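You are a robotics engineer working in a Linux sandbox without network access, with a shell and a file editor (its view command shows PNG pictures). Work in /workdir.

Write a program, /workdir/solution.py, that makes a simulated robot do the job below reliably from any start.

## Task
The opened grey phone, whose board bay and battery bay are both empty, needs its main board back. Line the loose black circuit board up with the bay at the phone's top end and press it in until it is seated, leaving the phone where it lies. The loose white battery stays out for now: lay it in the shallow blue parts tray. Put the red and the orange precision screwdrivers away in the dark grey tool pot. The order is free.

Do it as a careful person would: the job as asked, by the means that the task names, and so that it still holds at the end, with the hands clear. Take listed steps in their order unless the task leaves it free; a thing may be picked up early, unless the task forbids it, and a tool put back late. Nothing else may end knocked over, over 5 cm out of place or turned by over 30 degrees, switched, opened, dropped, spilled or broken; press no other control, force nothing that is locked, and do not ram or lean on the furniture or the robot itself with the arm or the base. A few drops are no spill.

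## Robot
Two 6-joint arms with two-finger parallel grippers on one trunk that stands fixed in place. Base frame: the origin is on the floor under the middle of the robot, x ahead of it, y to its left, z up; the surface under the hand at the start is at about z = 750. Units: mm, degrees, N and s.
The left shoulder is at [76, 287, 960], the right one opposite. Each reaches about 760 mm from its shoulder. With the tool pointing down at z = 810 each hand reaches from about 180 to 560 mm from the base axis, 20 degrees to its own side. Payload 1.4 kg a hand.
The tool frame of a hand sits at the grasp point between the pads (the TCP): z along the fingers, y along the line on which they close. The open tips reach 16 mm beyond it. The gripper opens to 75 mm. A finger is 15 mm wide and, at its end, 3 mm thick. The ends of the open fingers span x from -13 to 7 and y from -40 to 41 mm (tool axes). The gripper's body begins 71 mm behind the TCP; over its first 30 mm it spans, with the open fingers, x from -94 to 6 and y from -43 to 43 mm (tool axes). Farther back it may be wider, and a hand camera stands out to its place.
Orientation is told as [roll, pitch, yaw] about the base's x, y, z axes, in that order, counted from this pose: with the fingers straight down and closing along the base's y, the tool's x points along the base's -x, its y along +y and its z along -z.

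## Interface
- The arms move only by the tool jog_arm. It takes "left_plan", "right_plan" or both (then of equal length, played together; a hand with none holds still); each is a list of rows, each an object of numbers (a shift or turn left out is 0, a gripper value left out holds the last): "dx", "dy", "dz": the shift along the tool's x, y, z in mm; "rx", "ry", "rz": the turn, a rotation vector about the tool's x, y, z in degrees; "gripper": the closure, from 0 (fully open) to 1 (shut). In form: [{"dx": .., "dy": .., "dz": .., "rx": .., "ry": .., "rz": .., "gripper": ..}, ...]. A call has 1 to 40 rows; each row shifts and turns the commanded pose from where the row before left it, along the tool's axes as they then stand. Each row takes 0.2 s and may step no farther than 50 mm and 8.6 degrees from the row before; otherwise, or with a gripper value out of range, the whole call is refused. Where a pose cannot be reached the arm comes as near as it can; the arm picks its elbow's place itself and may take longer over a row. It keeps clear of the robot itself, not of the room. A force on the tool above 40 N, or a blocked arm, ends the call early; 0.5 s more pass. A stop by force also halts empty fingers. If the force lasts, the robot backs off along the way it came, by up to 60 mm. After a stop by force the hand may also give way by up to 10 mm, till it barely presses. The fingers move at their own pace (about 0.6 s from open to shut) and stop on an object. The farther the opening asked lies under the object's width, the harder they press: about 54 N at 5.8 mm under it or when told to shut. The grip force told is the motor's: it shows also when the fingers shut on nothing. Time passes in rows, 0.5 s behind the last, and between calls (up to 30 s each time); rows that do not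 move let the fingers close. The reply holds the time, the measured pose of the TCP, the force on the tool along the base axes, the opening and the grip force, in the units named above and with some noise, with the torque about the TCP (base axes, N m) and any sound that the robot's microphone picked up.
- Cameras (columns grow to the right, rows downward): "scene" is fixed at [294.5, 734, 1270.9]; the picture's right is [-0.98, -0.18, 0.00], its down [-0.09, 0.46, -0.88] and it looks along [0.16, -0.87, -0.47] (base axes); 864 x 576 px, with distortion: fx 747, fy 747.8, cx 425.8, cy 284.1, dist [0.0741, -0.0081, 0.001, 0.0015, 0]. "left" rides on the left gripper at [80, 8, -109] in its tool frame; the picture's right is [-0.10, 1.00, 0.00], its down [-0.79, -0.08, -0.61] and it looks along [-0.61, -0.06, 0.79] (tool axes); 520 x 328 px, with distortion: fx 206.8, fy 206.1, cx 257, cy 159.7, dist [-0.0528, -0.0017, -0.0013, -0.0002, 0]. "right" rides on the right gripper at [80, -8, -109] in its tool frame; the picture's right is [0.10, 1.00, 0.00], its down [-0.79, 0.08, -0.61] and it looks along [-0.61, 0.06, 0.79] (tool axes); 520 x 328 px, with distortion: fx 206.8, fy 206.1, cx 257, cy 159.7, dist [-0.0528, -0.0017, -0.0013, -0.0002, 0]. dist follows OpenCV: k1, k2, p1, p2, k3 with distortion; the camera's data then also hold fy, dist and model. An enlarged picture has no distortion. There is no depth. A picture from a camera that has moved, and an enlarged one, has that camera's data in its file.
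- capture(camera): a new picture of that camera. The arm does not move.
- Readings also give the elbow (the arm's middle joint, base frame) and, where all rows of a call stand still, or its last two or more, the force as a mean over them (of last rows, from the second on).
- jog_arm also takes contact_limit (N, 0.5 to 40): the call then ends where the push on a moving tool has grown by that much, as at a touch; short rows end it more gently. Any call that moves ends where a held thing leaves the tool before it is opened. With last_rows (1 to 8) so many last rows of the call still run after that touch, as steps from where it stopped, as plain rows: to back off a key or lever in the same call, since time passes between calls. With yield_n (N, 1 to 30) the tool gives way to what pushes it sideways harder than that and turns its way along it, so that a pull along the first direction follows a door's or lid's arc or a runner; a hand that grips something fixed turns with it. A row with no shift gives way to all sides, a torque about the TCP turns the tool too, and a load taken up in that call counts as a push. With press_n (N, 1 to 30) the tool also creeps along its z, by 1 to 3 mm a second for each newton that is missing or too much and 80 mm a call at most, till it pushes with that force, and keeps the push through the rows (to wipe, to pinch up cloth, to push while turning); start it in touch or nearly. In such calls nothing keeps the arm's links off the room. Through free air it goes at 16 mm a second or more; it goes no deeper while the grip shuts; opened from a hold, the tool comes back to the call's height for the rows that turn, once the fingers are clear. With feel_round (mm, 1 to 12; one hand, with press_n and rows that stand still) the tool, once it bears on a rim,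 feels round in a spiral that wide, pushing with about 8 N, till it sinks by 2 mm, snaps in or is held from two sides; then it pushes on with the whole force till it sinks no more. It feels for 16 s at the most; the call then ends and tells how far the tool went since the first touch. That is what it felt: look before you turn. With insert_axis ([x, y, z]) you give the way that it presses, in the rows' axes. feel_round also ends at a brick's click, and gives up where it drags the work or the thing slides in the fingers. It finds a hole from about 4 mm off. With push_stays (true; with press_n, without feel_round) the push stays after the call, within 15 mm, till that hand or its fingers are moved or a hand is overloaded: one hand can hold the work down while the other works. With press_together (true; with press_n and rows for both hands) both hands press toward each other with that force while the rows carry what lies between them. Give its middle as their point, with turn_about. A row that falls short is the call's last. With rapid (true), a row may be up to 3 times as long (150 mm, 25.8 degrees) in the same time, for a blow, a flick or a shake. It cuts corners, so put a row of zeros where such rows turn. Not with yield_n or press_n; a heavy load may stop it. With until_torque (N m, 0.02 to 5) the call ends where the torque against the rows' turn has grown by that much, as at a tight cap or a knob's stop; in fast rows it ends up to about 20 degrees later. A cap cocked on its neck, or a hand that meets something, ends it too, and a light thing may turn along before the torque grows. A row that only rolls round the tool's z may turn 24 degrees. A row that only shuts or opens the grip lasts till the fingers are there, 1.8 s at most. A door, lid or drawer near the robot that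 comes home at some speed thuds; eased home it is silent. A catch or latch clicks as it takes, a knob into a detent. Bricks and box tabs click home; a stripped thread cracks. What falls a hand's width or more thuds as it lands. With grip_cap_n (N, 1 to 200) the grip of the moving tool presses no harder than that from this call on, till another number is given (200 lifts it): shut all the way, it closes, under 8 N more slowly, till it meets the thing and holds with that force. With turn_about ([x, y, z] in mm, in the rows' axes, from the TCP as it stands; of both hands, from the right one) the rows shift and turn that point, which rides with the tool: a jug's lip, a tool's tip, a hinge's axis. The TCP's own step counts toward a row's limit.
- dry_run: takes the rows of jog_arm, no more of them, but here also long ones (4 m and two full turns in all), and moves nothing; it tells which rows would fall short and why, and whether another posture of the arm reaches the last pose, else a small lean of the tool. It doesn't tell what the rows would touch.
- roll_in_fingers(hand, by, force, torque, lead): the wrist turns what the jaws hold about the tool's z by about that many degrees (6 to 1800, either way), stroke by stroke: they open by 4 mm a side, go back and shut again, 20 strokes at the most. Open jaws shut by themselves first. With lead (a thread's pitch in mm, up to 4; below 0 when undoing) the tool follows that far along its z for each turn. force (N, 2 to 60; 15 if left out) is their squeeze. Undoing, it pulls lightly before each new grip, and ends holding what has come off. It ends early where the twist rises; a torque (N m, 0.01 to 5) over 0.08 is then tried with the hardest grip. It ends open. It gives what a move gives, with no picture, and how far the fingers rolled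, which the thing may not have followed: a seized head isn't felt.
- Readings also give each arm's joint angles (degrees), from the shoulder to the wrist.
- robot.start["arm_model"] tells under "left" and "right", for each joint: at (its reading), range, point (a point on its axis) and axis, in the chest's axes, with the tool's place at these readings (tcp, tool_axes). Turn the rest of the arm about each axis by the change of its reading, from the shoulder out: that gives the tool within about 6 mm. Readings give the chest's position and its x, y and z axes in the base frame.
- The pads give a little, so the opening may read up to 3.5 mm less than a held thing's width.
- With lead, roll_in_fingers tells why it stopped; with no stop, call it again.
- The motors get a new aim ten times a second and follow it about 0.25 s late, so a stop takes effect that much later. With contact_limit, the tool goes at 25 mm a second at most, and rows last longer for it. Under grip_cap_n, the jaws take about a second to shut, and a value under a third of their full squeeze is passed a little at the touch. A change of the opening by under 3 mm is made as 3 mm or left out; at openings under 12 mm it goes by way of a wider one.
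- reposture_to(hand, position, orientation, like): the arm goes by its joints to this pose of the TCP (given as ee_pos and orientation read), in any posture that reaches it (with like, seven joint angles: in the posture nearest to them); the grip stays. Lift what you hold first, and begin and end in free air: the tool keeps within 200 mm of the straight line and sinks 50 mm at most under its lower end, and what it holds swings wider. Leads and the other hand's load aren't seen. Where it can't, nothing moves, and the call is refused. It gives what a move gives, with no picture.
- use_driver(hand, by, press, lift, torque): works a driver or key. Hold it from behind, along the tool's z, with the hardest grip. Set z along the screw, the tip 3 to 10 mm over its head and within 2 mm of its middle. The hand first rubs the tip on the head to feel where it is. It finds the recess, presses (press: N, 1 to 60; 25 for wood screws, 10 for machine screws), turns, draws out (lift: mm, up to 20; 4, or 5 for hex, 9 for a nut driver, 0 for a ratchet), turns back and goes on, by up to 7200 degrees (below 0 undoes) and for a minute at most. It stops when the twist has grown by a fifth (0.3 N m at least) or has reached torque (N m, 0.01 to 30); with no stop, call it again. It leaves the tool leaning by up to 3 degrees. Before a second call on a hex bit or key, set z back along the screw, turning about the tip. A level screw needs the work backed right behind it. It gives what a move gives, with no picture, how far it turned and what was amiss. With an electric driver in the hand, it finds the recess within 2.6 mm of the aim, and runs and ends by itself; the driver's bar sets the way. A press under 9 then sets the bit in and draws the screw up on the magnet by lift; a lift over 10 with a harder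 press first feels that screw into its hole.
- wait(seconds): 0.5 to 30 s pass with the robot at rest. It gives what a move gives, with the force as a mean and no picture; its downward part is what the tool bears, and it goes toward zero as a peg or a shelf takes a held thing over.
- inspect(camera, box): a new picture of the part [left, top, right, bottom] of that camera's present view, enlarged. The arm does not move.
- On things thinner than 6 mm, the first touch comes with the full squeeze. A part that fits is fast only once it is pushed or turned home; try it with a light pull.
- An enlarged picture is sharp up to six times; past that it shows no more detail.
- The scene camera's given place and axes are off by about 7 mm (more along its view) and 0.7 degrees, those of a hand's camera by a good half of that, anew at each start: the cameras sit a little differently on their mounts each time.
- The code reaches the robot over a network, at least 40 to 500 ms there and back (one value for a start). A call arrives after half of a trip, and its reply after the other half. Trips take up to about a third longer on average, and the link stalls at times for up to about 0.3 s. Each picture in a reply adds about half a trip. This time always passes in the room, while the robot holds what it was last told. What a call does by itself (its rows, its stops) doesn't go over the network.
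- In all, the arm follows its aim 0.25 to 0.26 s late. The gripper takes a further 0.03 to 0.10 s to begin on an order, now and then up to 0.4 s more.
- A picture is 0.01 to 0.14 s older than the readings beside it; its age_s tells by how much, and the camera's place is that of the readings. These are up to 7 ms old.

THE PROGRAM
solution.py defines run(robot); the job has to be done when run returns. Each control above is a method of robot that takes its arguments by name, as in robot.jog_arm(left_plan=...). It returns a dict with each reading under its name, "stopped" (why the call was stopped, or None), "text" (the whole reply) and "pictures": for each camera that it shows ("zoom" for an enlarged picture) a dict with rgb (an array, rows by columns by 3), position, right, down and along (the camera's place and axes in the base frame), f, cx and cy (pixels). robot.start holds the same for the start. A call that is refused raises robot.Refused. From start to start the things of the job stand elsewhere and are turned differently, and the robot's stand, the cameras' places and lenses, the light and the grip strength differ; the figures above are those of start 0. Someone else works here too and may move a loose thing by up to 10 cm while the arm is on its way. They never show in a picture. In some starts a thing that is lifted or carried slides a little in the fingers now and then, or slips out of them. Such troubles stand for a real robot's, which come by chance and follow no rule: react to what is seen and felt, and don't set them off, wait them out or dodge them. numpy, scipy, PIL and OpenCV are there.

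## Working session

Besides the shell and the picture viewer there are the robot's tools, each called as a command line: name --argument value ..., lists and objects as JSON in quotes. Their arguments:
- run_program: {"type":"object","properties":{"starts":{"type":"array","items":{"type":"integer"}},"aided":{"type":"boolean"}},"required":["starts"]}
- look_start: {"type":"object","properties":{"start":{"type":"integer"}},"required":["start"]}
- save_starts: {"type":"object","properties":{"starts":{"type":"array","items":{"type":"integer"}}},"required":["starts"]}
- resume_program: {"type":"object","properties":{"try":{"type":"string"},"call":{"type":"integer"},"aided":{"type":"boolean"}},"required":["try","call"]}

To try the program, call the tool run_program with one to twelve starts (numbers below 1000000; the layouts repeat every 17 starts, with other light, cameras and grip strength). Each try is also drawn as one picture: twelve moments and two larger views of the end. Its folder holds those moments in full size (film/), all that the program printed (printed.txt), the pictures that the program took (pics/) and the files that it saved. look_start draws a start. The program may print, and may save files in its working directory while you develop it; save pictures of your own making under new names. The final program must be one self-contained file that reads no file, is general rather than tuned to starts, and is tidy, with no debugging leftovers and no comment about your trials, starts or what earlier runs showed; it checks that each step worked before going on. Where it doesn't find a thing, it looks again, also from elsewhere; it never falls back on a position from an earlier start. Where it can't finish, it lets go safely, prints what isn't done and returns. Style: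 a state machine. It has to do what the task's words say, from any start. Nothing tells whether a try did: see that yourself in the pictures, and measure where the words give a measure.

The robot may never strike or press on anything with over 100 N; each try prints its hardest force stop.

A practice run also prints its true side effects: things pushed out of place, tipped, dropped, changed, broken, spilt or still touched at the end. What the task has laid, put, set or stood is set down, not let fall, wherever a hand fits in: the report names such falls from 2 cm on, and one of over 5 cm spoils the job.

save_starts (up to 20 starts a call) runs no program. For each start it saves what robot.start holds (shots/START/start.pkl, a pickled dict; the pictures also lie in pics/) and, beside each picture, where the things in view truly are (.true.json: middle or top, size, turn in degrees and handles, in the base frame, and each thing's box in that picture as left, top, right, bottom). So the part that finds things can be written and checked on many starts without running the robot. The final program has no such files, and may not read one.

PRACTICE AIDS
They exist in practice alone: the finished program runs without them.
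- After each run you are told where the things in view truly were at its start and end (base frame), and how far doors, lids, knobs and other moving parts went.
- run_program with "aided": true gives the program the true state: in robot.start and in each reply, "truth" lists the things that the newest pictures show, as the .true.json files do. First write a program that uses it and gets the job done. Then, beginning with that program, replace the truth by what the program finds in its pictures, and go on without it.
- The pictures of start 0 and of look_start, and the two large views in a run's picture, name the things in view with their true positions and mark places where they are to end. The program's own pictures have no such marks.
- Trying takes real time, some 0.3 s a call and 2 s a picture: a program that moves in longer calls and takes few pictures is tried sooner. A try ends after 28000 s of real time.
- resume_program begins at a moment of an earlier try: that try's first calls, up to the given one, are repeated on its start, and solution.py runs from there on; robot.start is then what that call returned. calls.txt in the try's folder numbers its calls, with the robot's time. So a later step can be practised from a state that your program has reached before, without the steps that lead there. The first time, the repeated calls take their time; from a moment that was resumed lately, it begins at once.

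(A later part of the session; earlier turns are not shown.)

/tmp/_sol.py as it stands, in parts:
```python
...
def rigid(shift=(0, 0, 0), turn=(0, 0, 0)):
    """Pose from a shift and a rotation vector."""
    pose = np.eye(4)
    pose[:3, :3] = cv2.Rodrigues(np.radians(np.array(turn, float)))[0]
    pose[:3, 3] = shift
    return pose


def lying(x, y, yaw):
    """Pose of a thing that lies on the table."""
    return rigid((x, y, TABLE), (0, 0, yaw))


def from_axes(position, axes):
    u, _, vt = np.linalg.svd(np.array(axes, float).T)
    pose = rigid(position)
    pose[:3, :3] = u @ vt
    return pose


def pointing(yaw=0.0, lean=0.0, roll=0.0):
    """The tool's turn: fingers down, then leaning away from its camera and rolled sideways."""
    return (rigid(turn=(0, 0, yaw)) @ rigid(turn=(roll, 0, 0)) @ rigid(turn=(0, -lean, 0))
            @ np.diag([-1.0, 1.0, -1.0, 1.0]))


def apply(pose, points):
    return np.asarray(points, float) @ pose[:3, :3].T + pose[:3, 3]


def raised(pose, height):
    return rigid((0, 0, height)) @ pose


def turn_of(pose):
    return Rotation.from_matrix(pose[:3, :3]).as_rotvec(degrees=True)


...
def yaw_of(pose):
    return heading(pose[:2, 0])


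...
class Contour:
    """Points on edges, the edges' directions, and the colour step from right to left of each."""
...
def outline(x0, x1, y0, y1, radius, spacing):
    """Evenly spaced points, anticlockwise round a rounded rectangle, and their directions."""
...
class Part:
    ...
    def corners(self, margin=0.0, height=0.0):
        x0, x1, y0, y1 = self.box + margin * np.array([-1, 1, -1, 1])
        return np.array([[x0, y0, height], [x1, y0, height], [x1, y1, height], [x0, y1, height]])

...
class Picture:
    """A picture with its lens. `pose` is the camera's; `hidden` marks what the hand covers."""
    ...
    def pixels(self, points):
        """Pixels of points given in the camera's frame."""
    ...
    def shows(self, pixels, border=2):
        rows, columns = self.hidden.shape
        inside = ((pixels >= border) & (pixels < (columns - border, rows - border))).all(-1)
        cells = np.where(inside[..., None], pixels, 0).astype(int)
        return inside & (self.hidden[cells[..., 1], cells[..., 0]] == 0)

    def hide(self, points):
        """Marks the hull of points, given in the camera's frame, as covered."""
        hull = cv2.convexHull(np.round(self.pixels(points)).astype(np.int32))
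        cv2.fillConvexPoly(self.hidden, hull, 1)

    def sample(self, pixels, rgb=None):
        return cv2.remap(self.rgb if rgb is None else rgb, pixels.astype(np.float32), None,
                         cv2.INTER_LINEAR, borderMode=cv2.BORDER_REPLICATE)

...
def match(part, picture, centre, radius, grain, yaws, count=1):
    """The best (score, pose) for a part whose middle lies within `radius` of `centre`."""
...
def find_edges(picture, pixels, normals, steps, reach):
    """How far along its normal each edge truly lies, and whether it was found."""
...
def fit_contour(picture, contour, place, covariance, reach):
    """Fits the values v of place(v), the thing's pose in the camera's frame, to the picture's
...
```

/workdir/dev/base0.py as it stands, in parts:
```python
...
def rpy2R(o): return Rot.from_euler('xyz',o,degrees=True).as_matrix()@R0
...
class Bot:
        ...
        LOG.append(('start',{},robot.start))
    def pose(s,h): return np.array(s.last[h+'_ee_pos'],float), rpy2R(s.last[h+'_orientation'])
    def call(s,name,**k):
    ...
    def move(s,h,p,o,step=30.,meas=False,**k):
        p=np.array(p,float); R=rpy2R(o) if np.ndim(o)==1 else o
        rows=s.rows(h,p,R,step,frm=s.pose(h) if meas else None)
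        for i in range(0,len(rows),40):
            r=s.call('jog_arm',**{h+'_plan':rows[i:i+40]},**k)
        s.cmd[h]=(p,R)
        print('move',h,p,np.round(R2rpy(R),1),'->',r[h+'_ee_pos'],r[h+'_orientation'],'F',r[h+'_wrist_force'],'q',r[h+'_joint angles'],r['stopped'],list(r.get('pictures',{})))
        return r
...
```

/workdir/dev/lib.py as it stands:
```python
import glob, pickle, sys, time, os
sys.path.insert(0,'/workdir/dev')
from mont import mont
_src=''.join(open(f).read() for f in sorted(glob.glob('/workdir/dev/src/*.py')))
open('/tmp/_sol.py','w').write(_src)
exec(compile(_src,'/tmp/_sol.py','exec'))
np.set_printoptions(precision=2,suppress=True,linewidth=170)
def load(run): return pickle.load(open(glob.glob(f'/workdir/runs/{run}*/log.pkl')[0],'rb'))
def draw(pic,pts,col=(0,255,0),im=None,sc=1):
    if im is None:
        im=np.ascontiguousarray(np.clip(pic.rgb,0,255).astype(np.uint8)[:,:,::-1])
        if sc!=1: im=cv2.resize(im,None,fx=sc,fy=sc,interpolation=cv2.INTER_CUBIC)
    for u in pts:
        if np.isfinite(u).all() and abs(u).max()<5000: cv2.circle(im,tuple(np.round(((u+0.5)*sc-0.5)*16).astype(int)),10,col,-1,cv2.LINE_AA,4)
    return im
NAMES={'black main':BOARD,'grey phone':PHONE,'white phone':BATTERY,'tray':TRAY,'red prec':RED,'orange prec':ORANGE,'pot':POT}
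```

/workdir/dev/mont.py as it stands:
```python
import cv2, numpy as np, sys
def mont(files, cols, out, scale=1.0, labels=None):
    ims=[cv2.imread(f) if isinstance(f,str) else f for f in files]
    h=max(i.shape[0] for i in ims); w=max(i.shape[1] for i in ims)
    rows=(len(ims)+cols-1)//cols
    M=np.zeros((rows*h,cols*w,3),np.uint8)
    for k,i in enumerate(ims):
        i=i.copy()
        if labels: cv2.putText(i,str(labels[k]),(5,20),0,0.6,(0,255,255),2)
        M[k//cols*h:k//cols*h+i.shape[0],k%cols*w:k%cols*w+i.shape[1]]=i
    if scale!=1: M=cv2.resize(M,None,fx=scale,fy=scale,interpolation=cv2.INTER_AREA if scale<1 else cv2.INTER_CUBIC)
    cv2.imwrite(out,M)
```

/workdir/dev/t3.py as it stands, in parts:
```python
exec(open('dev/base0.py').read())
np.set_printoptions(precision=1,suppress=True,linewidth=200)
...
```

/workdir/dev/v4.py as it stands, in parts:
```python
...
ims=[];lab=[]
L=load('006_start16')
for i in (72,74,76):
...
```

View /workdir/view/a.png

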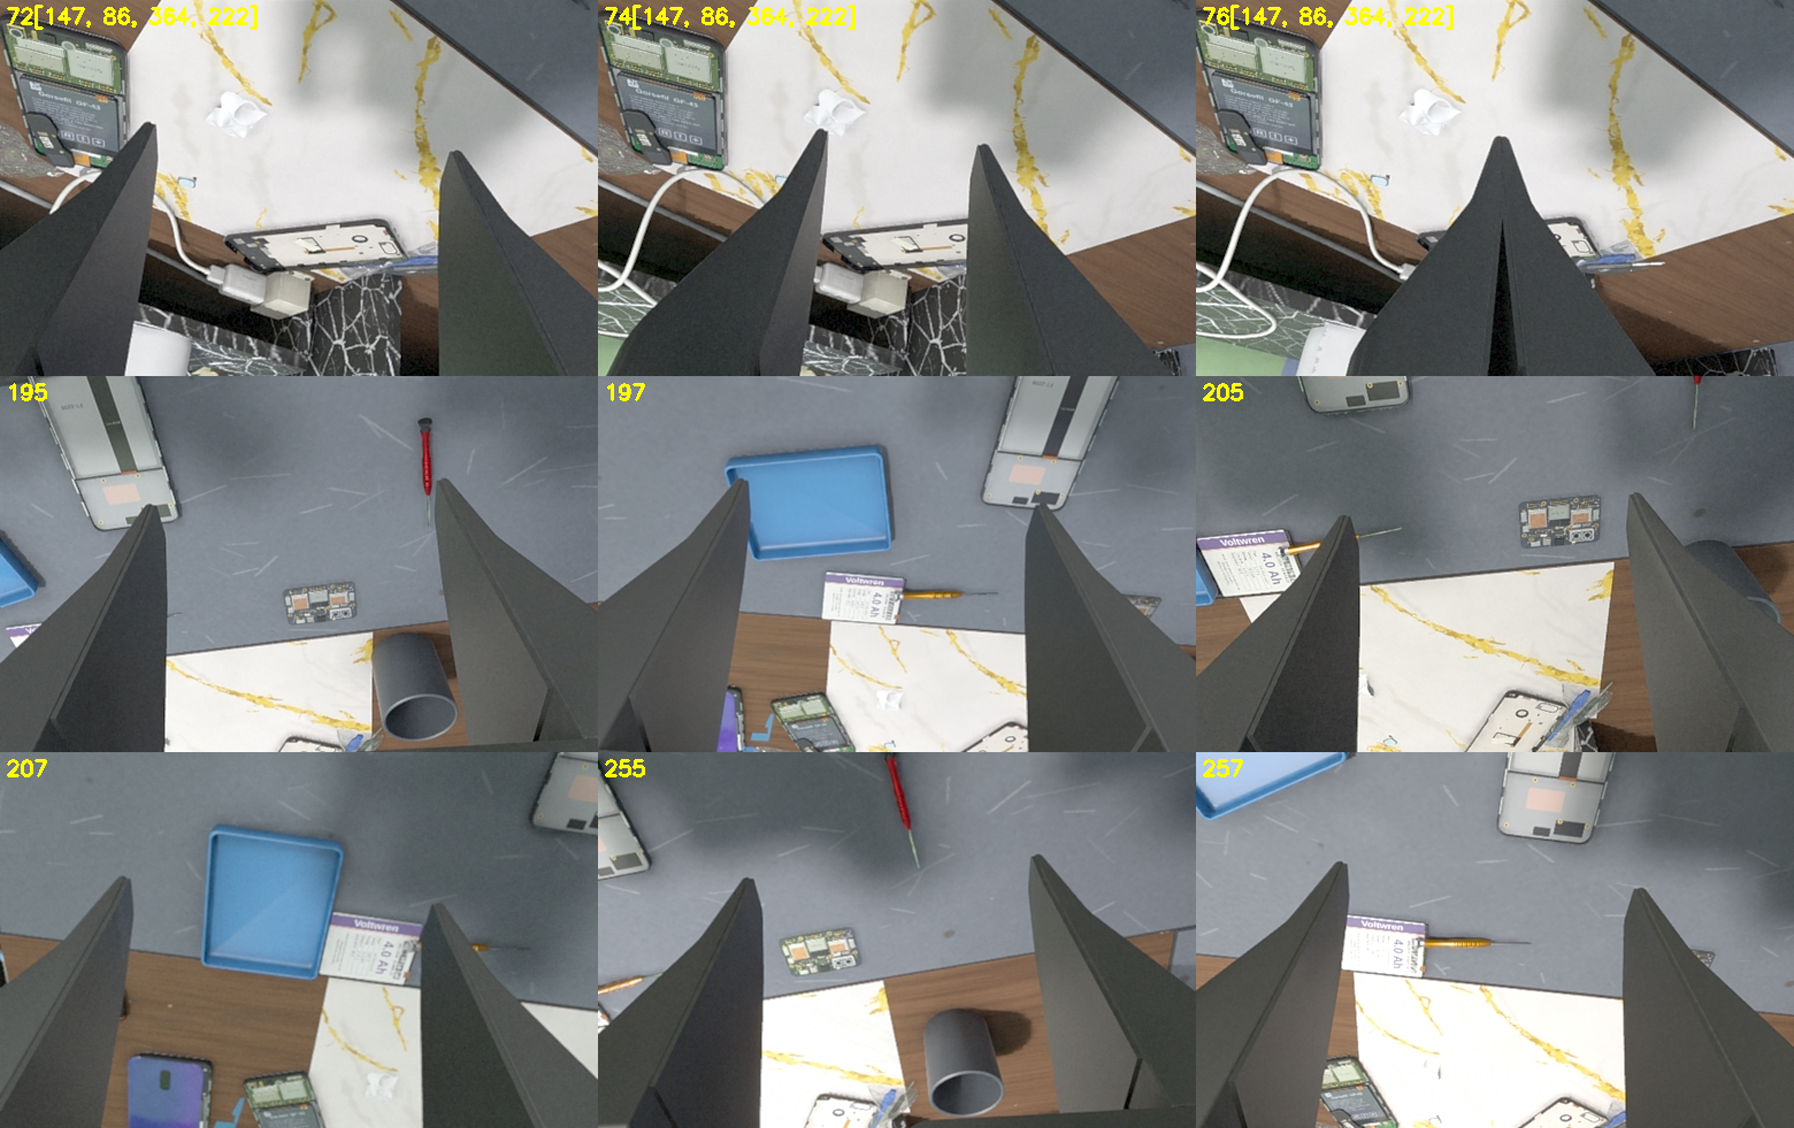

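```bash
cd /workdir && cat > dev/v5.py <<'EOF'
from lib import *
exec(open('dev/base0.py').read())
L=load('006_start16')
ims=[]
for i in (72,74,76):
    r=L[i-1][2]; h=L[i][1]['camera']; pic=Picture(L[i][2]['pictures']['zoom'])
    T=np.eye(4); T[:3,:3]=rpy2R(r[h+'_orientation']); T[:3,3]=r[h+'_ee_pos']
    mount=inv(T)@pic.pose; w=r[h+'_grip_width']
    print(h,w,mount[:3,3],pic.focal,pic.centre)
    # plane x=3 view : rows z, cols y
    g=0.1
    for s in (-1,1):
        y,z=np.meshgrid(s*w/2+np.arange(-22,22,g),np.arange(24,-40,-g))
        P=np.stack([np.full_like(y,3),y,z],-1)
        im=pic.sample(pic.pixels(apply(inv(mount),P)))
        im=(255*(np.clip(im[:,:,::-1],0,255)/255)**0.6).astype(np.uint8).copy()
        for k in range(-20,21,5): cv2.line(im,(int((k+22)/g),0),(int((k+22)/g),12 if k else 640),(0,0,255),1)
        for k in range(20,-40,-5): cv2.line(im,(0,int((24-k)/g)),(20,int((24-k)/g)),(0,0,255),1); cv2.putText(im,str(k),(22,int((24-k)/g)+4),0,0.4,(0,0,255))
        ims.append(im)
mont(ims,6,'view/a.png',0.7)
EOF
python3 dev/v5.py
```

```text
right 74.9 [  79.77   -6.79 -111.08] [485. 485.] [263.5 177. ]
right 37.9 [  79.57   -7.33 -110.97] [485. 485.] [263.5 177. ]
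right 0.0 [  79.76   -7.14 -110.87] [485. 485.] [263.5 177. ]
```

View /workdir/view/a.png

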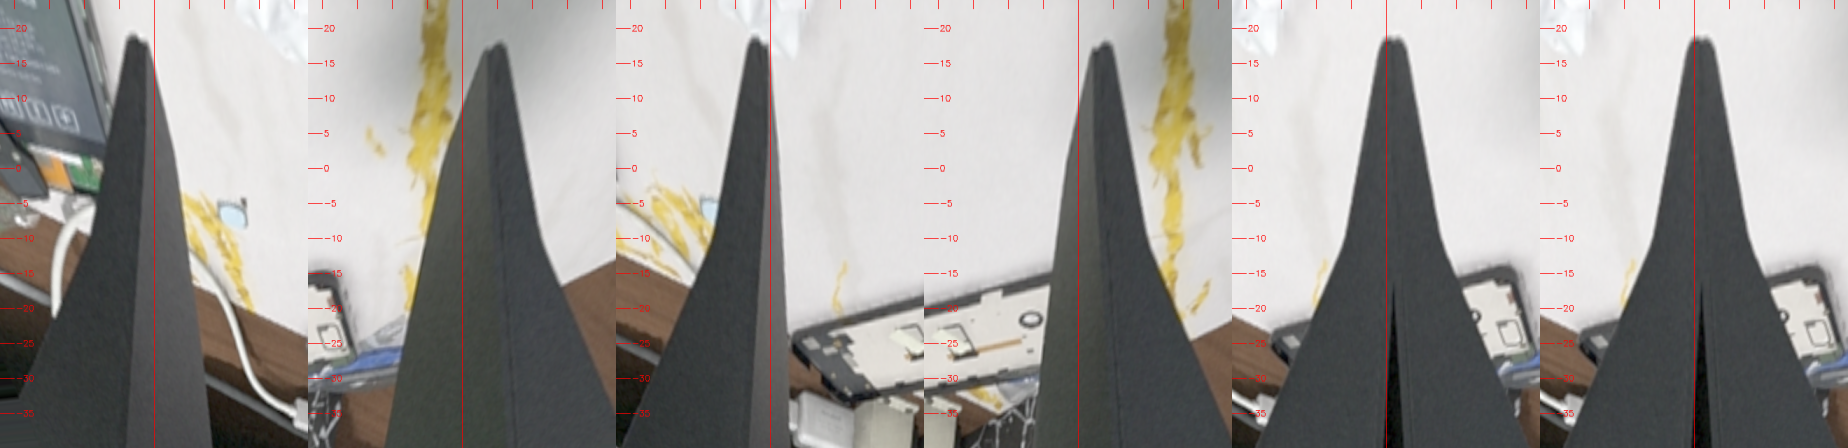

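```bash
cd /workdir && cat > dev/v6.py <<'EOF'
from lib import *
exec(open('dev/base0.py').read())
def T4(r,h):
    T=np.eye(4); T[:3,:3]=rpy2R(r[h+'_orientation']); T[:3,3]=r[h+'_ee_pos']; return T
obs=[] # group,pic,mount,w
L=load('006_start16')
for i in (72,74,76):
    r=L[i-1][2]; h=L[i][1]['camera']; pic=Picture(L[i][2]['pictures']['zoom']); obs.append((0,pic,inv(T4(r,h))@pic.pose,r[h+'_grip_width']))
g=1
for run in ['007_start17','007_start19','007_start20','007_start25','007_start26','007_start28','007_start30']:
    L=load(run)
    for i,h in ((5,'left'),(7,'right')):
        r=L[3][2]; pic=Picture(L[i][2]['pictures']['zoom']); obs.append((g,pic,inv(T4(r,h))@pic.pose,r[h+'_grip_width'])); g+=1
def poly(p):
    x0,x1,xt,t,x4,t4,z4,x5,t5=p
    return np.array([[x0,0,-10],[x1,0,16],[xt,0,16],[xt,t,16],[x4,t4,z4],[x5,t5,-35]])
CNT=[14,10,3,14,12]
def contour(p,w):
    V=poly(p); P=[];A=[]
    for s in(1,-1):
        W=(V+[0,w/2,0])*[1,s,1]
        for k,(a,b) in enumerate(zip(W,W[1:])):
            if w<30 and k<2: continue
            f=(np.arange(CNT[k])+0.5)/CNT[k]; P.append(a+f[:,None]*(b-a)); A.append(np.tile(-s*(b-a)/norm(b-a),(CNT[k],1)))
    P=np.vstack(P); return Contour(P,np.vstack(A),np.tile([-0.4,0,0],(len(P),1)))
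p=np.array([-25,-8,6.5,1.8,6,6.3,-12,6,17.5]); G=np.zeros((g,6))
cov=np.diag(np.array([3,3,3,.3,.3,.3])**2)
for k,pic,m,w in obs:
    f=fit_contour(pic,contour(p,w),lambda v:inv(rigid(v[:3])@m@rigid(turn=v[3:])),cov,7); G[k]=f.values; print(k,'%.2f'%f.support,f.values,np.sqrt(np.diag(f.covariance)))
for span in (5,3,2,2):
    tg=[]
    for k,pic,m,w in obs:
        c=contour(p,w); pose=inv(rigid(G[k,:3])@m@rigid(turn=G[k,3:]))
        px=pic.pixels(apply(pose,c.points)); way=pic.pixels(apply(pose,c.points+0.3*c.along))-px; n=way[:,::-1]*(-1,1)/norm(way,axis=1,keepdims=True)
        off,fd=find_edges(pic,px,n,c.steps,span); use=fd&pic.shows(px); tg.append((use,px+off[:,None]*n,n))
    def res(x):
        R=[]; p_=x[:9]; G_=x[9:].reshape(-1,6)
        for (k,pic,m,w),(use,t,n) in zip(obs,tg):
            e=((pic.pixels(apply(inv(rigid(G_[k,:3])@m@rigid(turn=G_[k,3:])),contour(p_,w).points))-t)*n).sum(1)[use]; R.append(e/np.sqrt(1+e**2)/0.5)
        return np.r_[np.concatenate(R),(G_/np.sqrt(np.diag(cov))).ravel(),(p_-p)*0.05]
    x=least_squares(res,np.r_[p,G.ravel()],max_nfev=15).x; p=x[:9]; G=x[9:].reshape(-1,6); print(p,res(x).std())
print(G,G.mean(0),G.std(0))
ims=[draw(pic,pic.pixels(apply(inv(rigid(G[k,:3])@m@rigid(turn=G[k,3:])),contour(p,w).points))) for k,pic,m,w in obs[:12]]
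mont(ims,4,'view/a.png',0.9)
EOF
python3 dev/v6.py
```

```text
0 0.63 [-2.62 -0.33  5.    0.06 -0.11 -0.39] [0.42 0.69 0.36 0.24 0.26 0.11]
0 0.68 [-2.93  0.08  5.51  0.01 -0.14 -0.29] [0.48 0.57 0.46 0.26 0.23 0.17]
0 0.74 [ 0.87 -0.39  1.23  0.15 -0.09 -0.07] [1.36 0.56 1.55 0.23 0.24 0.22]
1 0.66 [-3.35  1.68  5.68  0.04  0.1   0.38] [0.41 0.69 0.36 0.24 0.27 0.12]
2 0.75 [-2.43  2.85  9.58  0.05  0.01 -0.18] [0.4  0.68 0.36 0.24 0.26 0.12]
3 0.73 [-1.71 -2.01 -0.62 -0.12 -0.04  0.07] [0.46 0.72 0.39 0.25 0.27 0.13]
4 0.70 [-2.93 -1.04  3.93 -0.12 -0.08 -0.04] [0.4  0.7  0.35 0.22 0.26 0.12]
5 0.61 [ 0.75 -0.72  0.06  0.01  0.09  0.12] [0.42 0.7  0.36 0.22 0.26 0.12]
6 0.68 [-2.35  2.04 12.    0.07  0.   -0.2 ] [0.38 0.66 0.35 0.23 0.26 0.12]
7 0.69 [-1.59 -1.19 -3.32 -0.1  -0.06 -0.11] [0.46 0.73 0.38 0.24 0.27 0.12]
8 0.75 [-1.94 -0.55  4.44 -0.03 -0.05 -0.15] [0.4  0.69 0.36 0.23 0.26 0.12]
9 0.66 [ 3.33 -1.45 -3.41 -0.04 -0.05 -0.1 ] [0.46 0.73 0.41 0.25 0.26 0.12]
10 0.67 [-3.67  0.84  2.8  -0.05 -0.01 -0.1 ] [0.4  0.7  0.35 0.23 0.27 0.11]
11 0.74 [ 0.81  0.97 -3.41 -0.06  0.04 -0.09] [0.45 0.71 0.39 0.23 0.26 0.12]
12 0.70 [-2.07 -4.23  2.62 -0.04 -0.13  0.02] [0.44 0.7  0.37 0.24 0.27 0.12]
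13 0.67 [-0.08  1.47  1.91  0.02  0.06  0.04] [0.4  0.7  0.36 0.22 0.26 0.12]
14 0.68 [-4.29 -0.52  6.83 -0.06  0.    0.09] [0.44 0.69 0.37 0.25 0.27 0.12]
[-25.28  -5.07   6.67   2.67   8.86   6.16 -13.47   9.34  14.4 ] 0.7605174251823416
[-25.34  -4.92   6.71   2.72   8.64   6.33 -13.42   9.03  14.89] 0.6609920754767874
[-25.35  -4.92   6.7    2.72   8.64   6.32 -13.43   9.12  14.79] 0.6507350874029206
[-25.35  -4.92   6.7    2.72   8.63   6.33 -13.41   9.11  14.8 ] 0.651299695392552
[[-1.66  0.27  4.32  0.58 -0.26 -0.14]
 [-1.18  0.92  5.89 -0.14  0.41  0.52]
 [-0.78  3.49  9.53  0.11 -0.23 -0.25]
 [ 0.   -2.2  -0.65 -0.09  0.03  0.12]
 [-1.26 -0.49  3.94 -0.08 -0.3   0.06]
 [ 2.78 -2.53  0.12 -0.01  0.78 -0.17]
 [-1.06  2.63 11.85  0.3  -0.23 -0.11]
 [ 0.23 -1.88 -3.27 -0.12  0.22 -0.3 ]
 [-1.1  -0.39  3.86  0.43 -0.07 -0.21]
 [ 4.57 -2.09 -3.72  0.26  0.17 -0.31]
 [-2.23  1.44  2.86  0.04 -0.23 -0.1 ]
 [ 2.58  0.2  -3.51 -0.04  0.34 -0.27]
 [-0.33 -3.04  2.52  0.01 -0.57  0.05]
 [ 1.53  0.65  1.8   0.09  0.4  -0.23]
 [-2.07 -0.17  7.18 -0.31 -0.15  0.05]] [ 0.   -0.21  2.85  0.07  0.02 -0.09] [1.93 1.84 4.47 0.23 0.35 0.21]
```

View /workdir/view/a.png

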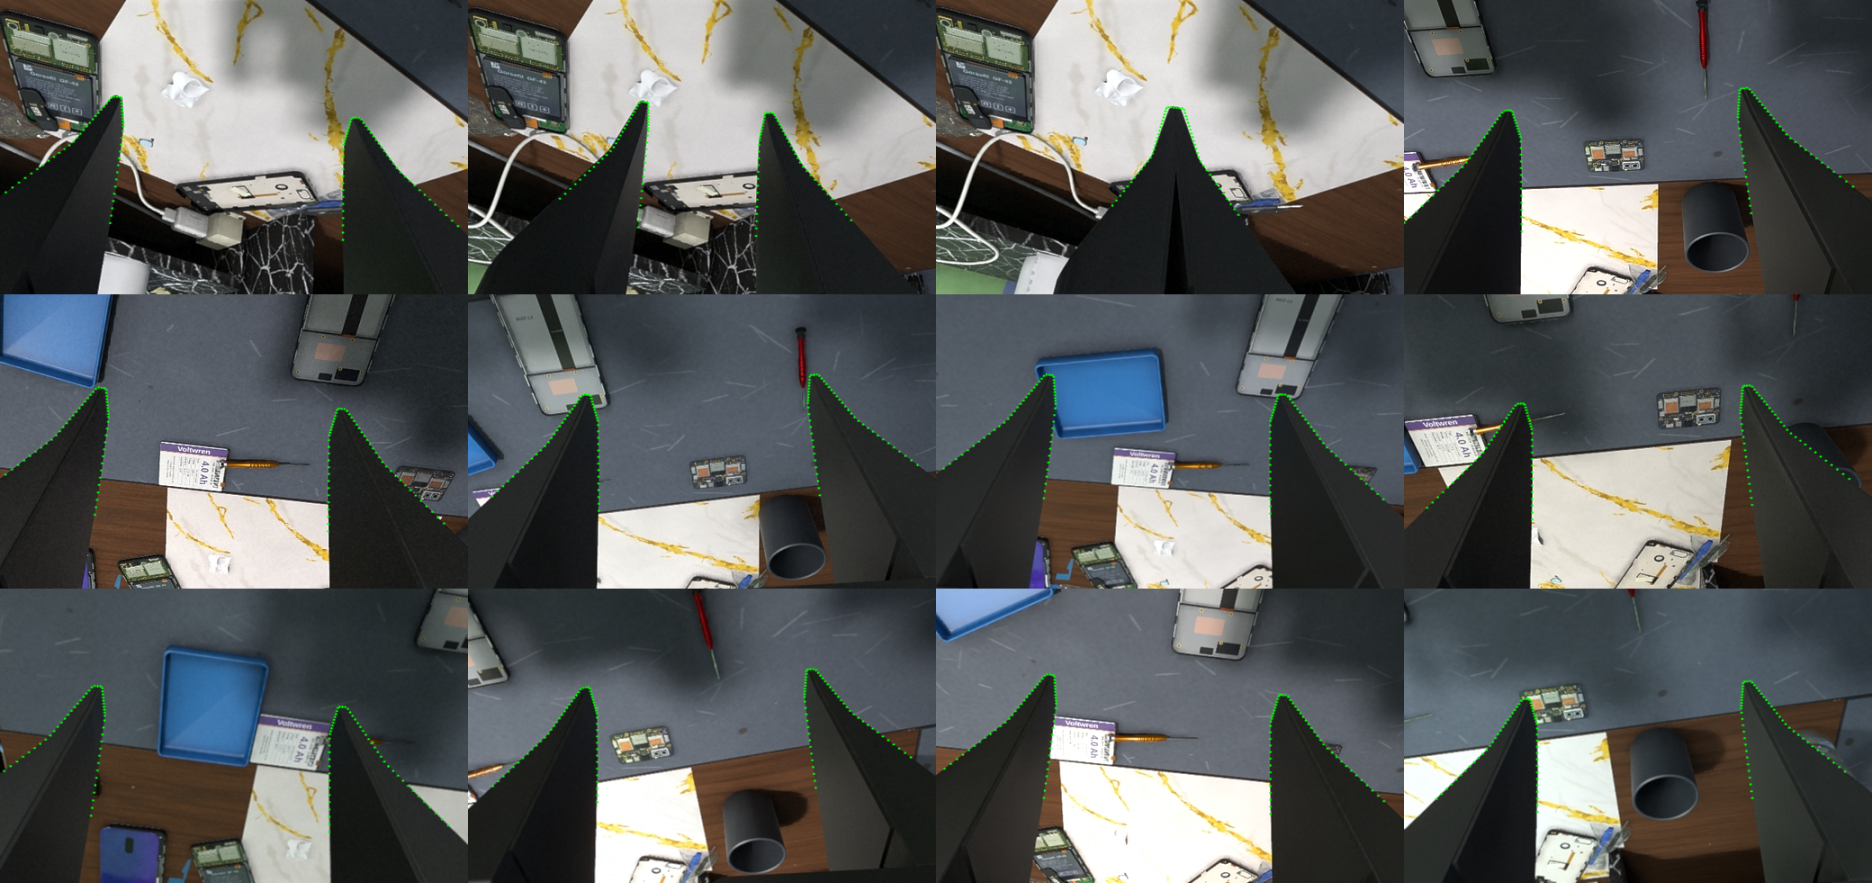

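```bash
cd /workdir && sed -i 's/x0,x1,xt,t,x4,t4,z4,x5,t5=p/x0,x1,xt,t,x4,t4,z4,x5,t5,xa,za=p/; s/return np.array(\[\[x0,0,-10\],\[x1,0,16\]/return np.array([[x0,0,-8],[xa,0,za],[x1,0,16]/; s/CNT=\[14,10,3,14,12\]/CNT=[8,8,8,3,14,12]/; s/if w<30 and k<2/if w<30 and k<3/; s/p=np.array(\[-25,-8,6.5,1.8,6,6.3,-12,6,17.5\])/p=np.array([-25,-5,6.7,2.5,8.6,6.3,-13.4,9.1,14.8,-12,5])/; s/x\[:9\]/x[:11]/g; s/x\[9:\]/x[11:]/g; s/np.array(\[3,3,3,.3,.3,.3\])/np.array([2.5,2.5,4.5,.3,.3,.3])/' dev/v6.py && python3 dev/v6.py | tail -38 | cut -c1-120; python3 - <<'EOF'
import pickle
s=pickle.load(open('/workdir/shots/0/start.pkl','rb'))
print(s.keys()); print(s['arm_model']['left']); print({k:(v if k!='rgb' else v.shape) for k,v in s['pictures']['left'].items()})
EOF
```

```text
0 0.85 [-1.12 -0.36  4.79  0.2  -0.1  -0.31] [0.3  0.59 0.29 0.17 0.22 0.1 ]
0 0.85 [-1.46  0.31  4.35  0.24 -0.21 -0.23] [0.45 0.49 0.43 0.22 0.2  0.18]
0 0.83 [ 2.3  -0.81 -0.29  0.15  0.12  0.09] [1.32 0.53 1.77 0.24 0.25 0.23]
1 0.86 [-1.18  1.2   6.08 -0.22  0.29  0.53] [0.27 0.56 0.28 0.16 0.22 0.1 ]
2 0.88 [-0.65  3.1   9.79 -0.06 -0.08 -0.3 ] [0.28 0.57 0.28 0.17 0.22 0.1 ]
3 0.92 [ 0.07 -2.06 -0.45 -0.19 -0.02  0.14] [0.28 0.59 0.29 0.16 0.22 0.1 ]
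4 0.89 [-1.16 -0.92  4.16 -0.22 -0.13  0.01] [0.28 0.6  0.28 0.16 0.23 0.1 ]
5 0.75 [ 2.77 -0.92  0.21 -0.13  0.19  0.08] [0.36 0.65 0.34 0.2  0.24 0.12]
6 0.82 [-0.81  2.11 12.08  0.07 -0.04 -0.18] [0.27 0.57 0.28 0.17 0.22 0.1 ]
7 0.95 [ 0.29 -1.21 -3.08 -0.24 -0.03 -0.21] [0.29 0.61 0.29 0.16 0.23 0.1 ]
8 0.94 [-0.78 -0.3   4.14  0.19 -0.12 -0.21] [0.28 0.58 0.27 0.15 0.22 0.1 ]
9 0.84 [ 4.79 -1.29 -3.43  0.04 -0.11 -0.18] [0.29 0.63 0.3  0.16 0.23 0.11]
10 0.88 [-2.12  0.94  2.98 -0.1  -0.04 -0.13] [0.29 0.57 0.29 0.16 0.22 0.1 ]
11 0.94 [ 2.65  0.91 -3.26 -0.19  0.09 -0.17] [0.29 0.62 0.3  0.16 0.23 0.11]
12 0.94 [-0.26 -3.74  2.75 -0.14 -0.31 -0.06] [0.29 0.61 0.28 0.16 0.23 0.1 ]
13 0.89 [ 1.66  1.35  2.05 -0.1   0.14 -0.12] [0.31 0.62 0.29 0.17 0.23 0.11]
14 0.90 [-2.18 -0.31  7.2  -0.29 -0.09  0.02] [0.28 0.58 0.29 0.17 0.23 0.1 ]
[-23.04  -4.36   6.62   2.73   8.64   6.31 -13.52   9.15  14.7  -11.88   7.95] 0.6256133615422776
[-23.51  -4.19   6.62   2.73   8.58   6.33 -13.44   9.04  14.83 -13.71   5.55] 0.6016964370142626
[-23.33  -4.21   6.61   2.73   8.58   6.33 -13.44   9.1   14.75 -15.87   3.06] 0.5941990897005467
[-23.18  -4.23   6.61   2.73   8.58   6.33 -13.45   9.07  14.79 -16.67   2.13] 0.5882721722137706
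[[-1.66  0.29  4.26  0.56 -0.28 -0.16]
 [-1.18  0.88  5.93 -0.17  0.43  0.52]
 [-0.77  3.47  9.52  0.07 -0.22 -0.25]
 [-0.01 -2.15 -0.63 -0.12  0.01  0.13]
 [-1.24 -0.47  3.98 -0.12 -0.31  0.06]
 [ 2.78 -2.69  0.11 -0.03  0.85 -0.18]
 [-1.07  2.77 11.9   0.27 -0.3  -0.09]
 [ 0.23 -1.97 -3.26 -0.15  0.26 -0.31]
 [-1.09 -0.39  3.87  0.39 -0.07 -0.21]
 [ 4.54 -2.16 -3.69  0.24  0.2  -0.31]
 [-2.22  1.55  2.87  0.01 -0.28 -0.08]
 [ 2.56  0.18 -3.48 -0.07  0.35 -0.27]
 [-0.32 -3.02  2.54 -0.02 -0.58  0.04]
 [ 1.51  0.56  1.82  0.06  0.44 -0.23]
 [-2.05 -0.2   7.19 -0.36 -0.14  0.04]] [ 0.   -0.22  2.86  0.04  0.02 -0.09] [1.92 1.87 4.47 0.23 0.37 0.21]
dict_keys(['stopped', 'text', 'clock', 'left_ee_pos', 'left_orientation', 'left_wrist_force', 'left_moment', 'left_grip_width', 'left_finger_force', 'left_joint angles', 'left_elbow', 'right_ee_pos', 'right_orientation', 'right_wrist_force', 'right_moment', 'right_grip_width', 'right_finger_force', 'right_joint angles', 'right_elbow', 'chest position', 'chest axes', 'pictures', 'arm_model'])
{'at': [39.02, 6.72, 0.0, 88.05, 85.07, 89.91, 38.8], 'range': [[-148.0, 173.0], [-88.0, 118.0], [0.0, 0.0], [2.0, 175.0], [-88.0, 88.0], [2.0, 178.0], [-118.0, 118.0]], 'point': [[60.0, 300.0, -40.9], [75.5, 287.4, 0.0], [75.5, 287.4, 0.0], [99.5, 268.0, 262.2], [293.1, 111.1, 301.6], [323.9, 86.1, 227.8], [293.3, 110.9, 192.3]], 'axis': [[0.0, 0.0, -1.0], [0.6296, 0.7769, 0.0], [0.0, 0.0, 0.0], [0.6296, 0.7769, 0.0], [0.6296, 0.7769, 0.0], [0.7769, -0.6296, 0.0029], [-0.0012, 0.0031, 1.0]], 'slides': [False, False, False, False, False, False, False], 'tcp': [249.4, 110.6, 61.3], 'tool_axes': [[-1.0, 0.004, -0.0013], [0.004, 1.0, -0.0031], [0.0012, -0.0031, -1.0]]}
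{'position': array([ 169.3,  119. , 1130.4]), 'right': array([ 0.1011,  0.9948, -0.0044]), 'down': array([ 0.7856, -0.0772,  0.6138]), 'along': array([ 0.6103, -0.0655, -0.7894]), 'f': 206.8, 'cx': 257.0, 'cy': 159.7, 'fy': 206.1, 'dist': array([-0.0528, -0.0017, -0.0013, -0.0002,  0.    ]), 'model': 'radial', 'age_s': 0.038, 'rgb': (328, 520, 3)}
```

```bash
cd /workdir && cat > dev/src/40_arm.py <<'EOF'
# ---------------------------------------------------------------- the arms

TIP = np.array([1.2, 0.0, 16.0])
FINGER = np.array([[-23.6, 0, -8], [-4.5, 0, 16], [6.6, 0, 16], [6.6, 2.7, 16], [8.6, 6.3, -13.4],
                   [9.1, 14.8, -35]])
FINGER_ROOT = np.array([[-94, 0, -58], [-94, 10, -71], [9, 38, -71], [9, 0, -71]])
PALM = np.array(list(itertools.product((-94, 12), (-78, 78), (-71, -101))), float)
WIDEST = 75.0


def fingers(points, width):
    """Both fingers' points at this opening, from those of one finger."""
    return [(points + (0, width / 2, 0)) * (1, side, 1) for side in (1, -1)]


def finger_contour(width):
    points, along = [], []
    for side, line in zip((-1, 1), fingers(FINGER, width)):
        for start, end, count in zip(line, line[1:], (16, 8, 3, 14, 8)):
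            points.append(start + np.outer((np.arange(count) + 0.5) / count, end - start))
            along.append(np.tile(side * (end - start) / norm(end - start), (count, 1)))
    points = np.vstack(points)
    return Contour(points, np.vstack(along), np.tile([-0.4, 0, 0], (len(points), 1)))


class Chain:
    """The kinematics of an arm's six moving joints."""

    def __init__(self, model, chest):
        self.used = [k for k, axis in enumerate(model["axis"]) if any(axis)]
        self.zero, self.range, points, axes = (np.array(model[key], float)[self.used]
                                               for key in ("at", "range", "point", "axis"))
        self.points, self.axes = points + chest, axes / norm(axes, axis=1, keepdims=True)
        self.tool = from_axes(np.add(model["tcp"], chest), model["tool_axes"])

    def links(self, joints):
        pose, poses = np.eye(4), []
        for point, axis, angle in zip(self.points, self.axes, joints - self.zero):
            step = rigid(turn=axis * angle)
            step[:3, 3] = point - step[:3, :3] @ point
            pose = pose @ step
            poses.append(pose)
        return np.array(poses)

    def forward(self, joints):
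        return self.links(joints)[-1] @ self.tool

    def solve(self, pose, joints, margin=0.0):
        """Joint angles near the given ones that reach the pose, or None."""
        weights = np.array([1, 1, 1, 200, 200, 200.0])
        for _ in range(30):
            links = self.links(joints)
            tool = links[-1] @ self.tool
            miss = weights * np.r_[pose[:3, 3] - tool[:3, 3], np.radians(turn_of(pose @ inv(tool)))]
            if norm(miss) < 0.05:
                return joints
            axes = np.einsum("kij,kj->ki", links[:, :3, :3], self.axes)
            points = np.einsum("kij,kj->ki", links[:, :3, :3], self.points) + links[:, :3, 3]
            slope = weights[:, None] * np.c_[np.cross(axes, tool[:3, 3] - points), axes].T
            step = np.degrees(np.linalg.solve(slope.T @ slope + 25 * np.eye(6), slope.T @ miss))
            joints = np.clip(joints + step * min(1, 25 / np.abs(step).max()),
                             self.range[:, 0] + margin, self.range[:, 1] - margin)
        return None


def between(start, end, share):
    pose = start @ rigid(turn=share * turn_of(inv(start) @ end))
    pose[:3, 3] += share * (end[:3, 3] - start[:3, 3])
    return pose


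class Arm:
    """One arm with its camera. It keeps a Kalman estimate of the errors of its readings: joint
    offsets (0:6), the camera's shift and turn on its mount (6:12), the height (12), and a tilt
    and height (13:16) that hold only near the present pose."""

    SPREAD = np.array([0.7, 1, 1, 2.5, 2, 2, 2.5, 2.5, 5, 0.25, 0.25, 0.25, 2, 0.4, 0.4, 1.5])

    def __init__(self, robot, side):
        self.robot, self.side = robot, side
        self.chain = Chain(robot.start["arm_model"][side], np.array(robot.start["chest position"]))
        self.errors, self.covariance = np.zeros(16), np.diag(self.SPREAD ** 2)
        self.read(robot.start)
        self.command = self.measured_at = self.told
        self.lens = Picture(robot.start["pictures"][side])
        self.mount = inv(self.told) @ self.lens.pose

    def read(self, reply):
        turn = Rotation.from_euler("xyz", reply[f"{self.side}_orientation"], degrees=True)
        self.told = rigid(reply[f"{self.side}_ee_pos"], turn.as_rotvec(degrees=True)) @ pointing()
        self.joints = np.array(reply[f"{self.side}_joint angles"], float)[self.chain.used]
        self.width = reply[f"{self.side}_grip_width"]
        self.force = np.array(reply[f"{self.side}_wrist_force"])
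        self.text = reply["text"]

    def correction(self, joints, errors):
        """What turns a pose as it is read into the true one, at these joint angles."""
        true = self.chain.forward(joints + errors[:6])
        pivot = rigid(true[:3, 3])
        local = rigid((0, 0, errors[12] + errors[15]), (errors[13], errors[14], 0))
        return pivot @ local @ inv(pivot) @ true @ inv(self.chain.forward(joints))

    def camera(self, errors):
        """The camera's true pose on the tool."""
        return rigid(errors[6:9]) @ self.mount @ rigid(turn=errors[9:12])

    @property
    def pose(self):
        return self.correction(self.joints, self.errors) @ self.told

    def reading_for(self, pose):
        """The reading at which the tool truly has this pose."""
        joints, told = self.joints, pose
        for _ in range(2):
            told = inv(self.correction(joints, self.errors)) @ pose
            solved = self.chain.solve(told, joints)
            joints = joints if solved is None else solved
        return inv(self.correction(joints, self.errors)) @ pose

    def play(self, rows, **options):
        """Plays rows; tells whether all of them ran in full."""
        for first in range(0, len(rows), 40):
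            reply = self.robot.jog_arm(**{f"{self.side}_plan": rows[first:first + 40]}, **options)
            self.read(reply)
            if reply["stopped"] or "out of reach" in reply["text"]:
                self.command = self.told
                return False
        return True

    def steer(self, *commands, pace=30.0, **options):
        """Takes the commanded pose through these, in rows of at most `pace` mm."""
        rows = []
        for goal in commands:
            whole = inv(self.command) @ goal
            count = int(max(norm(whole[:3, 3]) / pace, norm(turn_of(whole)) / min(7.5, pace / 3))) + 1
            stops = [between(self.command, goal, k / count) for k in range(count + 1)]
            for before, after in zip(stops, stops[1:]):
                step = inv(before) @ after
                rows.append(dict(zip(("dx", "dy", "dz", "rx", "ry", "rz"),
                                     map(float, np.r_[step[:3, 3], turn_of(step)]))))
            self.command = goal
        return self.play(rows, **options)

    def move(self, *poses, **options):
        return self.steer(*map(self.reading_for, poses), **options)

    def grip(self, width, force=200.0):
        row = {"gripper": float(np.clip(1 - width / WIDEST, 0, 1))}
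        self.play([row, {}], grip_cap_n=force)

    def picture(self, points=None):
        """A new picture: the whole view, or the part that holds these points of the base frame."""
        if points is None:
            data = self.robot.capture(camera=self.side)["pictures"][self.side]
        else:
            pixels = self.lens.pixels(apply(inv(self.pose @ self.camera(self.errors)), points))
            whole = np.array(self.lens.hidden.shape[::-1])
            half = whole / 2 * np.clip((np.ptp(pixels, axis=0) / whole).max(), 1 / 6, 0.9)
            middle = np.clip((pixels.min(0) + pixels.max(0)) / 2, half, whole - half)
            box = [int(round(edge)) for edge in np.r_[middle - half, middle + half]]
            data = self.robot.inspect(camera=self.side, box=box)["pictures"]["zoom"]
        return self.develop(Picture(data))

    def develop(self, picture):
        """Gives a picture its camera's true pose and marks the hand in it."""
        picture.pose = self.pose @ self.camera(self.errors)
        grown = fingers(np.vstack([FINGER + (1, 1, 1), FINGER - (1, 1, 0), FINGER_ROOT]), self.width)
        for points in (*grown, PALM):
            picture.hide(apply(inv(self.camera(self.errors)), points))
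        return picture

    def learn(self, fit):
        self.errors = self.errors + fit.values[:16]
        self.covariance = fit.covariance[:16, :16]

    def find_fingers(self):
        """Measures how the camera sits on the hand, by the open fingers' outline."""
        contour = finger_contour(self.width)
        frame = np.vstack([contour.points + shift for shift in ((0, 9, 16), (0, -9, 0))])
        picture = self.picture(apply(self.pose, frame))
        picture.hidden[:] = 0
        fit = fit_contour(picture, contour, lambda v: inv(self.camera(self.errors + v)), self.covariance, 7)
        if fit.support > 0.65:
            self.learn(fit)
        return fit.support > 0.65

    def measure(self, part, picture, guess, reach):
        """Fits a part that lies near `guess`; returns its pose and the fit."""
        step = inv(self.measured_at) @ self.told
        kept = np.exp(-norm(step[:3, 3]) / 150 - norm(turn_of(step)) / 40)
        fading = np.r_[np.ones(13), np.full(3, kept)]
        self.errors, self.measured_at = self.errors * fading, self.told
        self.covariance = self.covariance * np.outer(fading, fading) + np.diag((1 - fading ** 2) * self.SPREAD ** 2)
        seen = inv(self.pose) @ guess

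        def pose_at(v):
            tool = self.correction(self.joints, self.errors + v[:16]) @ self.told
            carried = tool @ seen
            return tool, lying(*carried[:2, 3], yaw_of(carried)) @ rigid((v[16], v[17], 0), (0, 0, v[18]))

        def place(v):
            tool, thing = pose_at(v)
            return inv(tool @ self.camera(self.errors + v[:16])) @ thing

        spread = np.diag(np.r_[np.zeros(16), 15, 15, 6] ** 2)
        spread[:16, :16] = self.covariance
        fit = fit_contour(picture, part.contour, place, spread, reach)
        return pose_at(fit.values)[1], fit


EOF
cat > dev/wrap.py <<'EOF'


# ---------------------------------------------------------------- DEV ONLY
import pickle, time, traceback
LOG=[]
np.set_printoptions(precision=2,suppress=True,linewidth=170)
_f=open('dev.txt','w')
def say(*a): print(*a,file=_f); _f.flush(); LOG.append(('say',{'t':' '.join(map(str,a))},{}))
def P(T): return '[%.1f %.1f %.1f | %.1f %.1f %.1f]'%(*T[:3,3],*turn_of(T))
def PT(T): return '[%.1f %.1f %.1f | %.1f %.1f %.1f]'%(*T[:3,3],*Rotation.from_matrix((T@pointing())[:3,:3]).as_euler('xyz',degrees=True))
class Logged:
    def __init__(s,r): s._r=r; s.start=r.start; s.Refused=r.Refused; LOG.append(('start',{},r.start))
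    def __getattr__(s,n):
        def f(**k):
            r=getattr(s._r,n)(**k); LOG.append((n,k,r)); return r
        return f
def truth(name):
    for _,_,r in LOG[::-1]:
        for t in r.get('truth',[]):
            if name in t['name'] and 'size' in t and 'goal' not in t['name']: return t
_run=run
def run(robot):
    try: _run(Logged(robot))
    except Exception: say(traceback.format_exc()); print('CRASH',traceback.format_exc()[-600:])
    finally: pickle.dump(LOG,open('log.pkl','wb'))
EOF
cat > dev/e6.py <<'EOF'
def run(robot):
    A={h:Arm(robot,h) for h in SIDES}; a=A['left']; b=A['right']
    a.play([{}])
    bat=truth('white phone')['centre']
    tp={BATTERY:lying(bat[0],bat[1],0),PHONE:lying(bat[0]-148,bat[1]+119,0),BOARD:lying(bat[0]-11,bat[1]+259,0)}
    def at(p,**k): return rigid(p)@pointing(**k)
    def look(a,part,guess,tag=''):
        pts=part.corners(10) if part is not PHONE else np.array([[x,y,3] for x in(-60,32) for y in(-44,44)])
        pic=a.picture(apply(guess,pts)); LOG[-1][1]['thing']=part.name
        m=match(part,pic,apply(guess,[*part.middle,0])[:2],25,part.grain*0.6,yaw_of(guess)+np.arange(-9,10,3))[0]
        pose,f=a.measure(part,pic,m[1],4)
        say(len(LOG)-1,tag,part.name,'%.2f %.2f'%(m[0],f.support),P(pose),P(inv(tp[part])@pose))
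        if f.support>0.6: a.learn(f)
        return pose
    b.move(at((250,-300,1000))); a.move(at((300,150,1000)))
    for x in(a,b): say(x.find_fingers(),x.errors)
    mid=(tp[PHONE][:3,3]+tp[BOARD][:3,3])/2
    for d,k in(((-30,0,70),dict(yaw=-45)),((0,0,60),dict(yaw=0,lean=-5)),((-50,0,50),dict(yaw=-30,lean=10)),((-20,10,110),dict(yaw=-45,lean=-15))):
        a.move(at(mid+d,**k))
        look(a,PHONE,tp[PHONE]); look(a,BOARD,tp[BOARD])
    say(a.errors)
    def settle(a,pose,n=3):
        a.move(pose)
        for _ in range(n):
            want=a.reading_for(pose); e=want@inv(a.told)
            a.steer(between(a.command,e@a.command,0.8))
            say('   settle',P(inv(pose)@a.pose))
    g=tp[BOARD]
    G=lambda g,h: g@rigid((0,0,h))@pointing()@rigid(-TIP)
    a.move(G(g,45)); g=look(a,BOARD,g)
    settle(a,G(g,12),2); g=look(a,BOARD,g)
    settle(a,G(g,5),2); g=look(a,BOARD,g)
    a.steer(raised(a.command,-18),pace=5); say('down',P(inv(G(g,0))@a.pose),a.force); g2=look(a,BOARD,g);say('down',P(inv(G(g2,0))@a.pose),a.force)
    a.grip(0,15); say('grip',a.width,a.text[-200:])
    a.picture(apply(g,BOARD.corners(12)))
    a.steer(raised(a.command,50),pace=8); say('up',a.width,P(inv(G(g,0))@a.pose))
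    a.picture(apply(raised(g,35),BOARD.corners(15)))
    robot.inspect(camera='scene',box=[250,300,470,500])
    say(truth('black main'))
EOF
cat dev/src/*.py dev/e6.py dev/wrap.py > solution.py
```

```text
(no output)
```

run_program --starts '[17,26]' --aided true

```text
start 17: the program ran to its end; ended at 37 s after 34 calls; force stops 0; side effects: phone board is still touched; picture: runs/008_start17/film.png
truly, at the start (base frame, mm): red precision screwdriver middle [349.0, 206.0, 754.0], turned -90.0 degrees; grey tool pot middle [549.0, 218.0, 790.0], turned 36.0 degrees; orange precision screwdriver middle [464.0, -71.0, 755.0], turned -8.0 degrees; white phone battery middle [480.0, -149.0, 752.0], turned 0.0 degrees; blue parts tray top [320.0, -285.0, 752.0], turned -15.0 degrees; opened grey phone middle [282.0, -30.0, 753.0], turned -90.0 degrees; loudspeaker module middle [218.0, -50.0, 754.0], turned -90.0 degrees; blue parts tray middle [320.0, -285.0, 758.0], turned -11.0 degrees; blue bottle cap middle [588.0, 379.0, 1061.0], turned -50.0 degrees; large water bottle middle [588.0, 379.0, 907.0], turned -50.0 degrees; black main board middle [469.0, 110.0, 752.0], turned -90.0 degrees; short side strap middle [572.0, -359.0, 757.0]; used tissue wad middle [646.0, -101.0, 753.0]
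truly, at the end (base frame, mm): red precision screwdriver middle [349.0, 206.0, 754.0], turned -90.0 degrees; grey tool pot middle [549.0, 218.0, 790.0], turned 36.0 degrees; orange precision screwdriver middle [464.0, -71.0, 755.0], turned -8.0 degrees; white phone battery middle [480.0, -149.0, 752.0], turned 0.0 degrees; blue parts tray top [320.0, -285.0, 752.0], turned -15.0 degrees; opened grey phone middle [282.0, -30.0, 753.0], turned -90.0 degrees; black main board middle [461.0, 112.0, 777.0], turned -90.0 degrees; grey phone power key middle [314.0, -66.0, 754.0], slid to -0.0 (shut 0.0, open 1.0); small black screwdriver middle [704.0, 143.0, 753.0], turned 58.0 degrees; blue parts tray middle [320.0, -285.0, 758.0], turned -11.0 degrees; blue pry stick middle [723.0, 115.0, 753.0], turned -120.0 degrees; clear tool bag middle [725.0, 119.0, 755.0]; used tissue wad middle [646.0, -101.0, 753.0]; loudspeaker module middle [218.0, -50.0, 754.0], turned -90.0 degrees; black back shell middle [754.0, 49.0, 754.0], turned -119.0 degrees; sim card tray middle [756.0, 45.0, 752.0], turned -30.0 degrees
truly, parts that move: grey phone power key slides from 0 (shut) to 1 (open) mm: -0 at the start, -0 to -0 on the way, -0 at the end

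start 26: the program ran to its end; ended at 45 s after 34 calls; force stops 0; side effects: phone board is still touched; picture: runs/008_start26/film.png
truly, at the start (base frame, mm): red precision screwdriver middle [299.0, 156.0, 754.0], turned -90.0 degrees; grey tool pot middle [502.0, 164.0, 790.0], turned 50.0 degrees; orange precision screwdriver middle [414.0, -121.0, 755.0], turned -8.0 degrees; white phone battery middle [430.0, -199.0, 752.0], turned 0.0 degrees; blue parts tray top [386.0, -320.0, 752.0], turned -26.0 degrees; opened grey phone middle [232.0, -80.0, 753.0], turned -90.0 degrees; loudspeaker module middle [168.0, -100.0, 754.0], turned -90.0 degrees; black main board middle [419.0, 60.0, 752.0], turned -90.0 degrees; blue parts tray middle [386.0, -320.0, 758.0], turned -23.0 degrees; blue bottle cap middle [538.0, 329.0, 1061.0], turned -50.0 degrees; large water bottle middle [538.0, 329.0, 907.0], turned -50.0 degrees; used tissue wad middle [596.0, -151.0, 753.0]; short side strap middle [522.0, -409.0, 757.0]; green main board middle [616.0, -250.0, 755.0], turned 112.0 degrees
truly, at the end (base frame, mm): red precision screwdriver middle [299.0, 156.0, 754.0], turned -90.0 degrees; grey tool pot middle [502.0, 164.0, 790.0], turned 50.0 degrees; orange precision screwdriver middle [414.0, -121.0, 755.0], turned -8.0 degrees; white phone battery middle [430.0, -199.0, 752.0], turned 0.0 degrees; blue parts tray top [386.0, -320.0, 752.0], turned -26.0 degrees; opened grey phone middle [232.0, -80.0, 753.0], turned -90.0 degrees; black main board middle [417.0, 60.0, 777.0], turned -90.0 degrees; grey phone power key middle [264.0, -116.0, 754.0], slid to -0.0 (shut 0.0, open 1.0); small black screwdriver middle [654.0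, 93.0, 753.0], turned 58.0 degrees; blue pry stick middle [673.0, 65.0, 753.0], turned -120.0 degrees; clear tool bag middle [675.0, 69.0, 755.0]; used tissue wad middle [596.0, -151.0, 753.0]; blue parts tray middle [386.0, -320.0, 758.0], turned -23.0 degrees; loudspeaker module middle [168.0, -100.0, 754.0], turned -90.0 degrees; black back shell middle [704.0, -1.0, 754.0], turned -119.0 degrees; sim card tray middle [706.0, -5.0, 752.0], turned -30.0 degrees
truly, parts that move: grey phone power key slides from 0 (shut) to 1 (open) mm: -0 at the start, -0 to -0 on the way, -0 at the end
```

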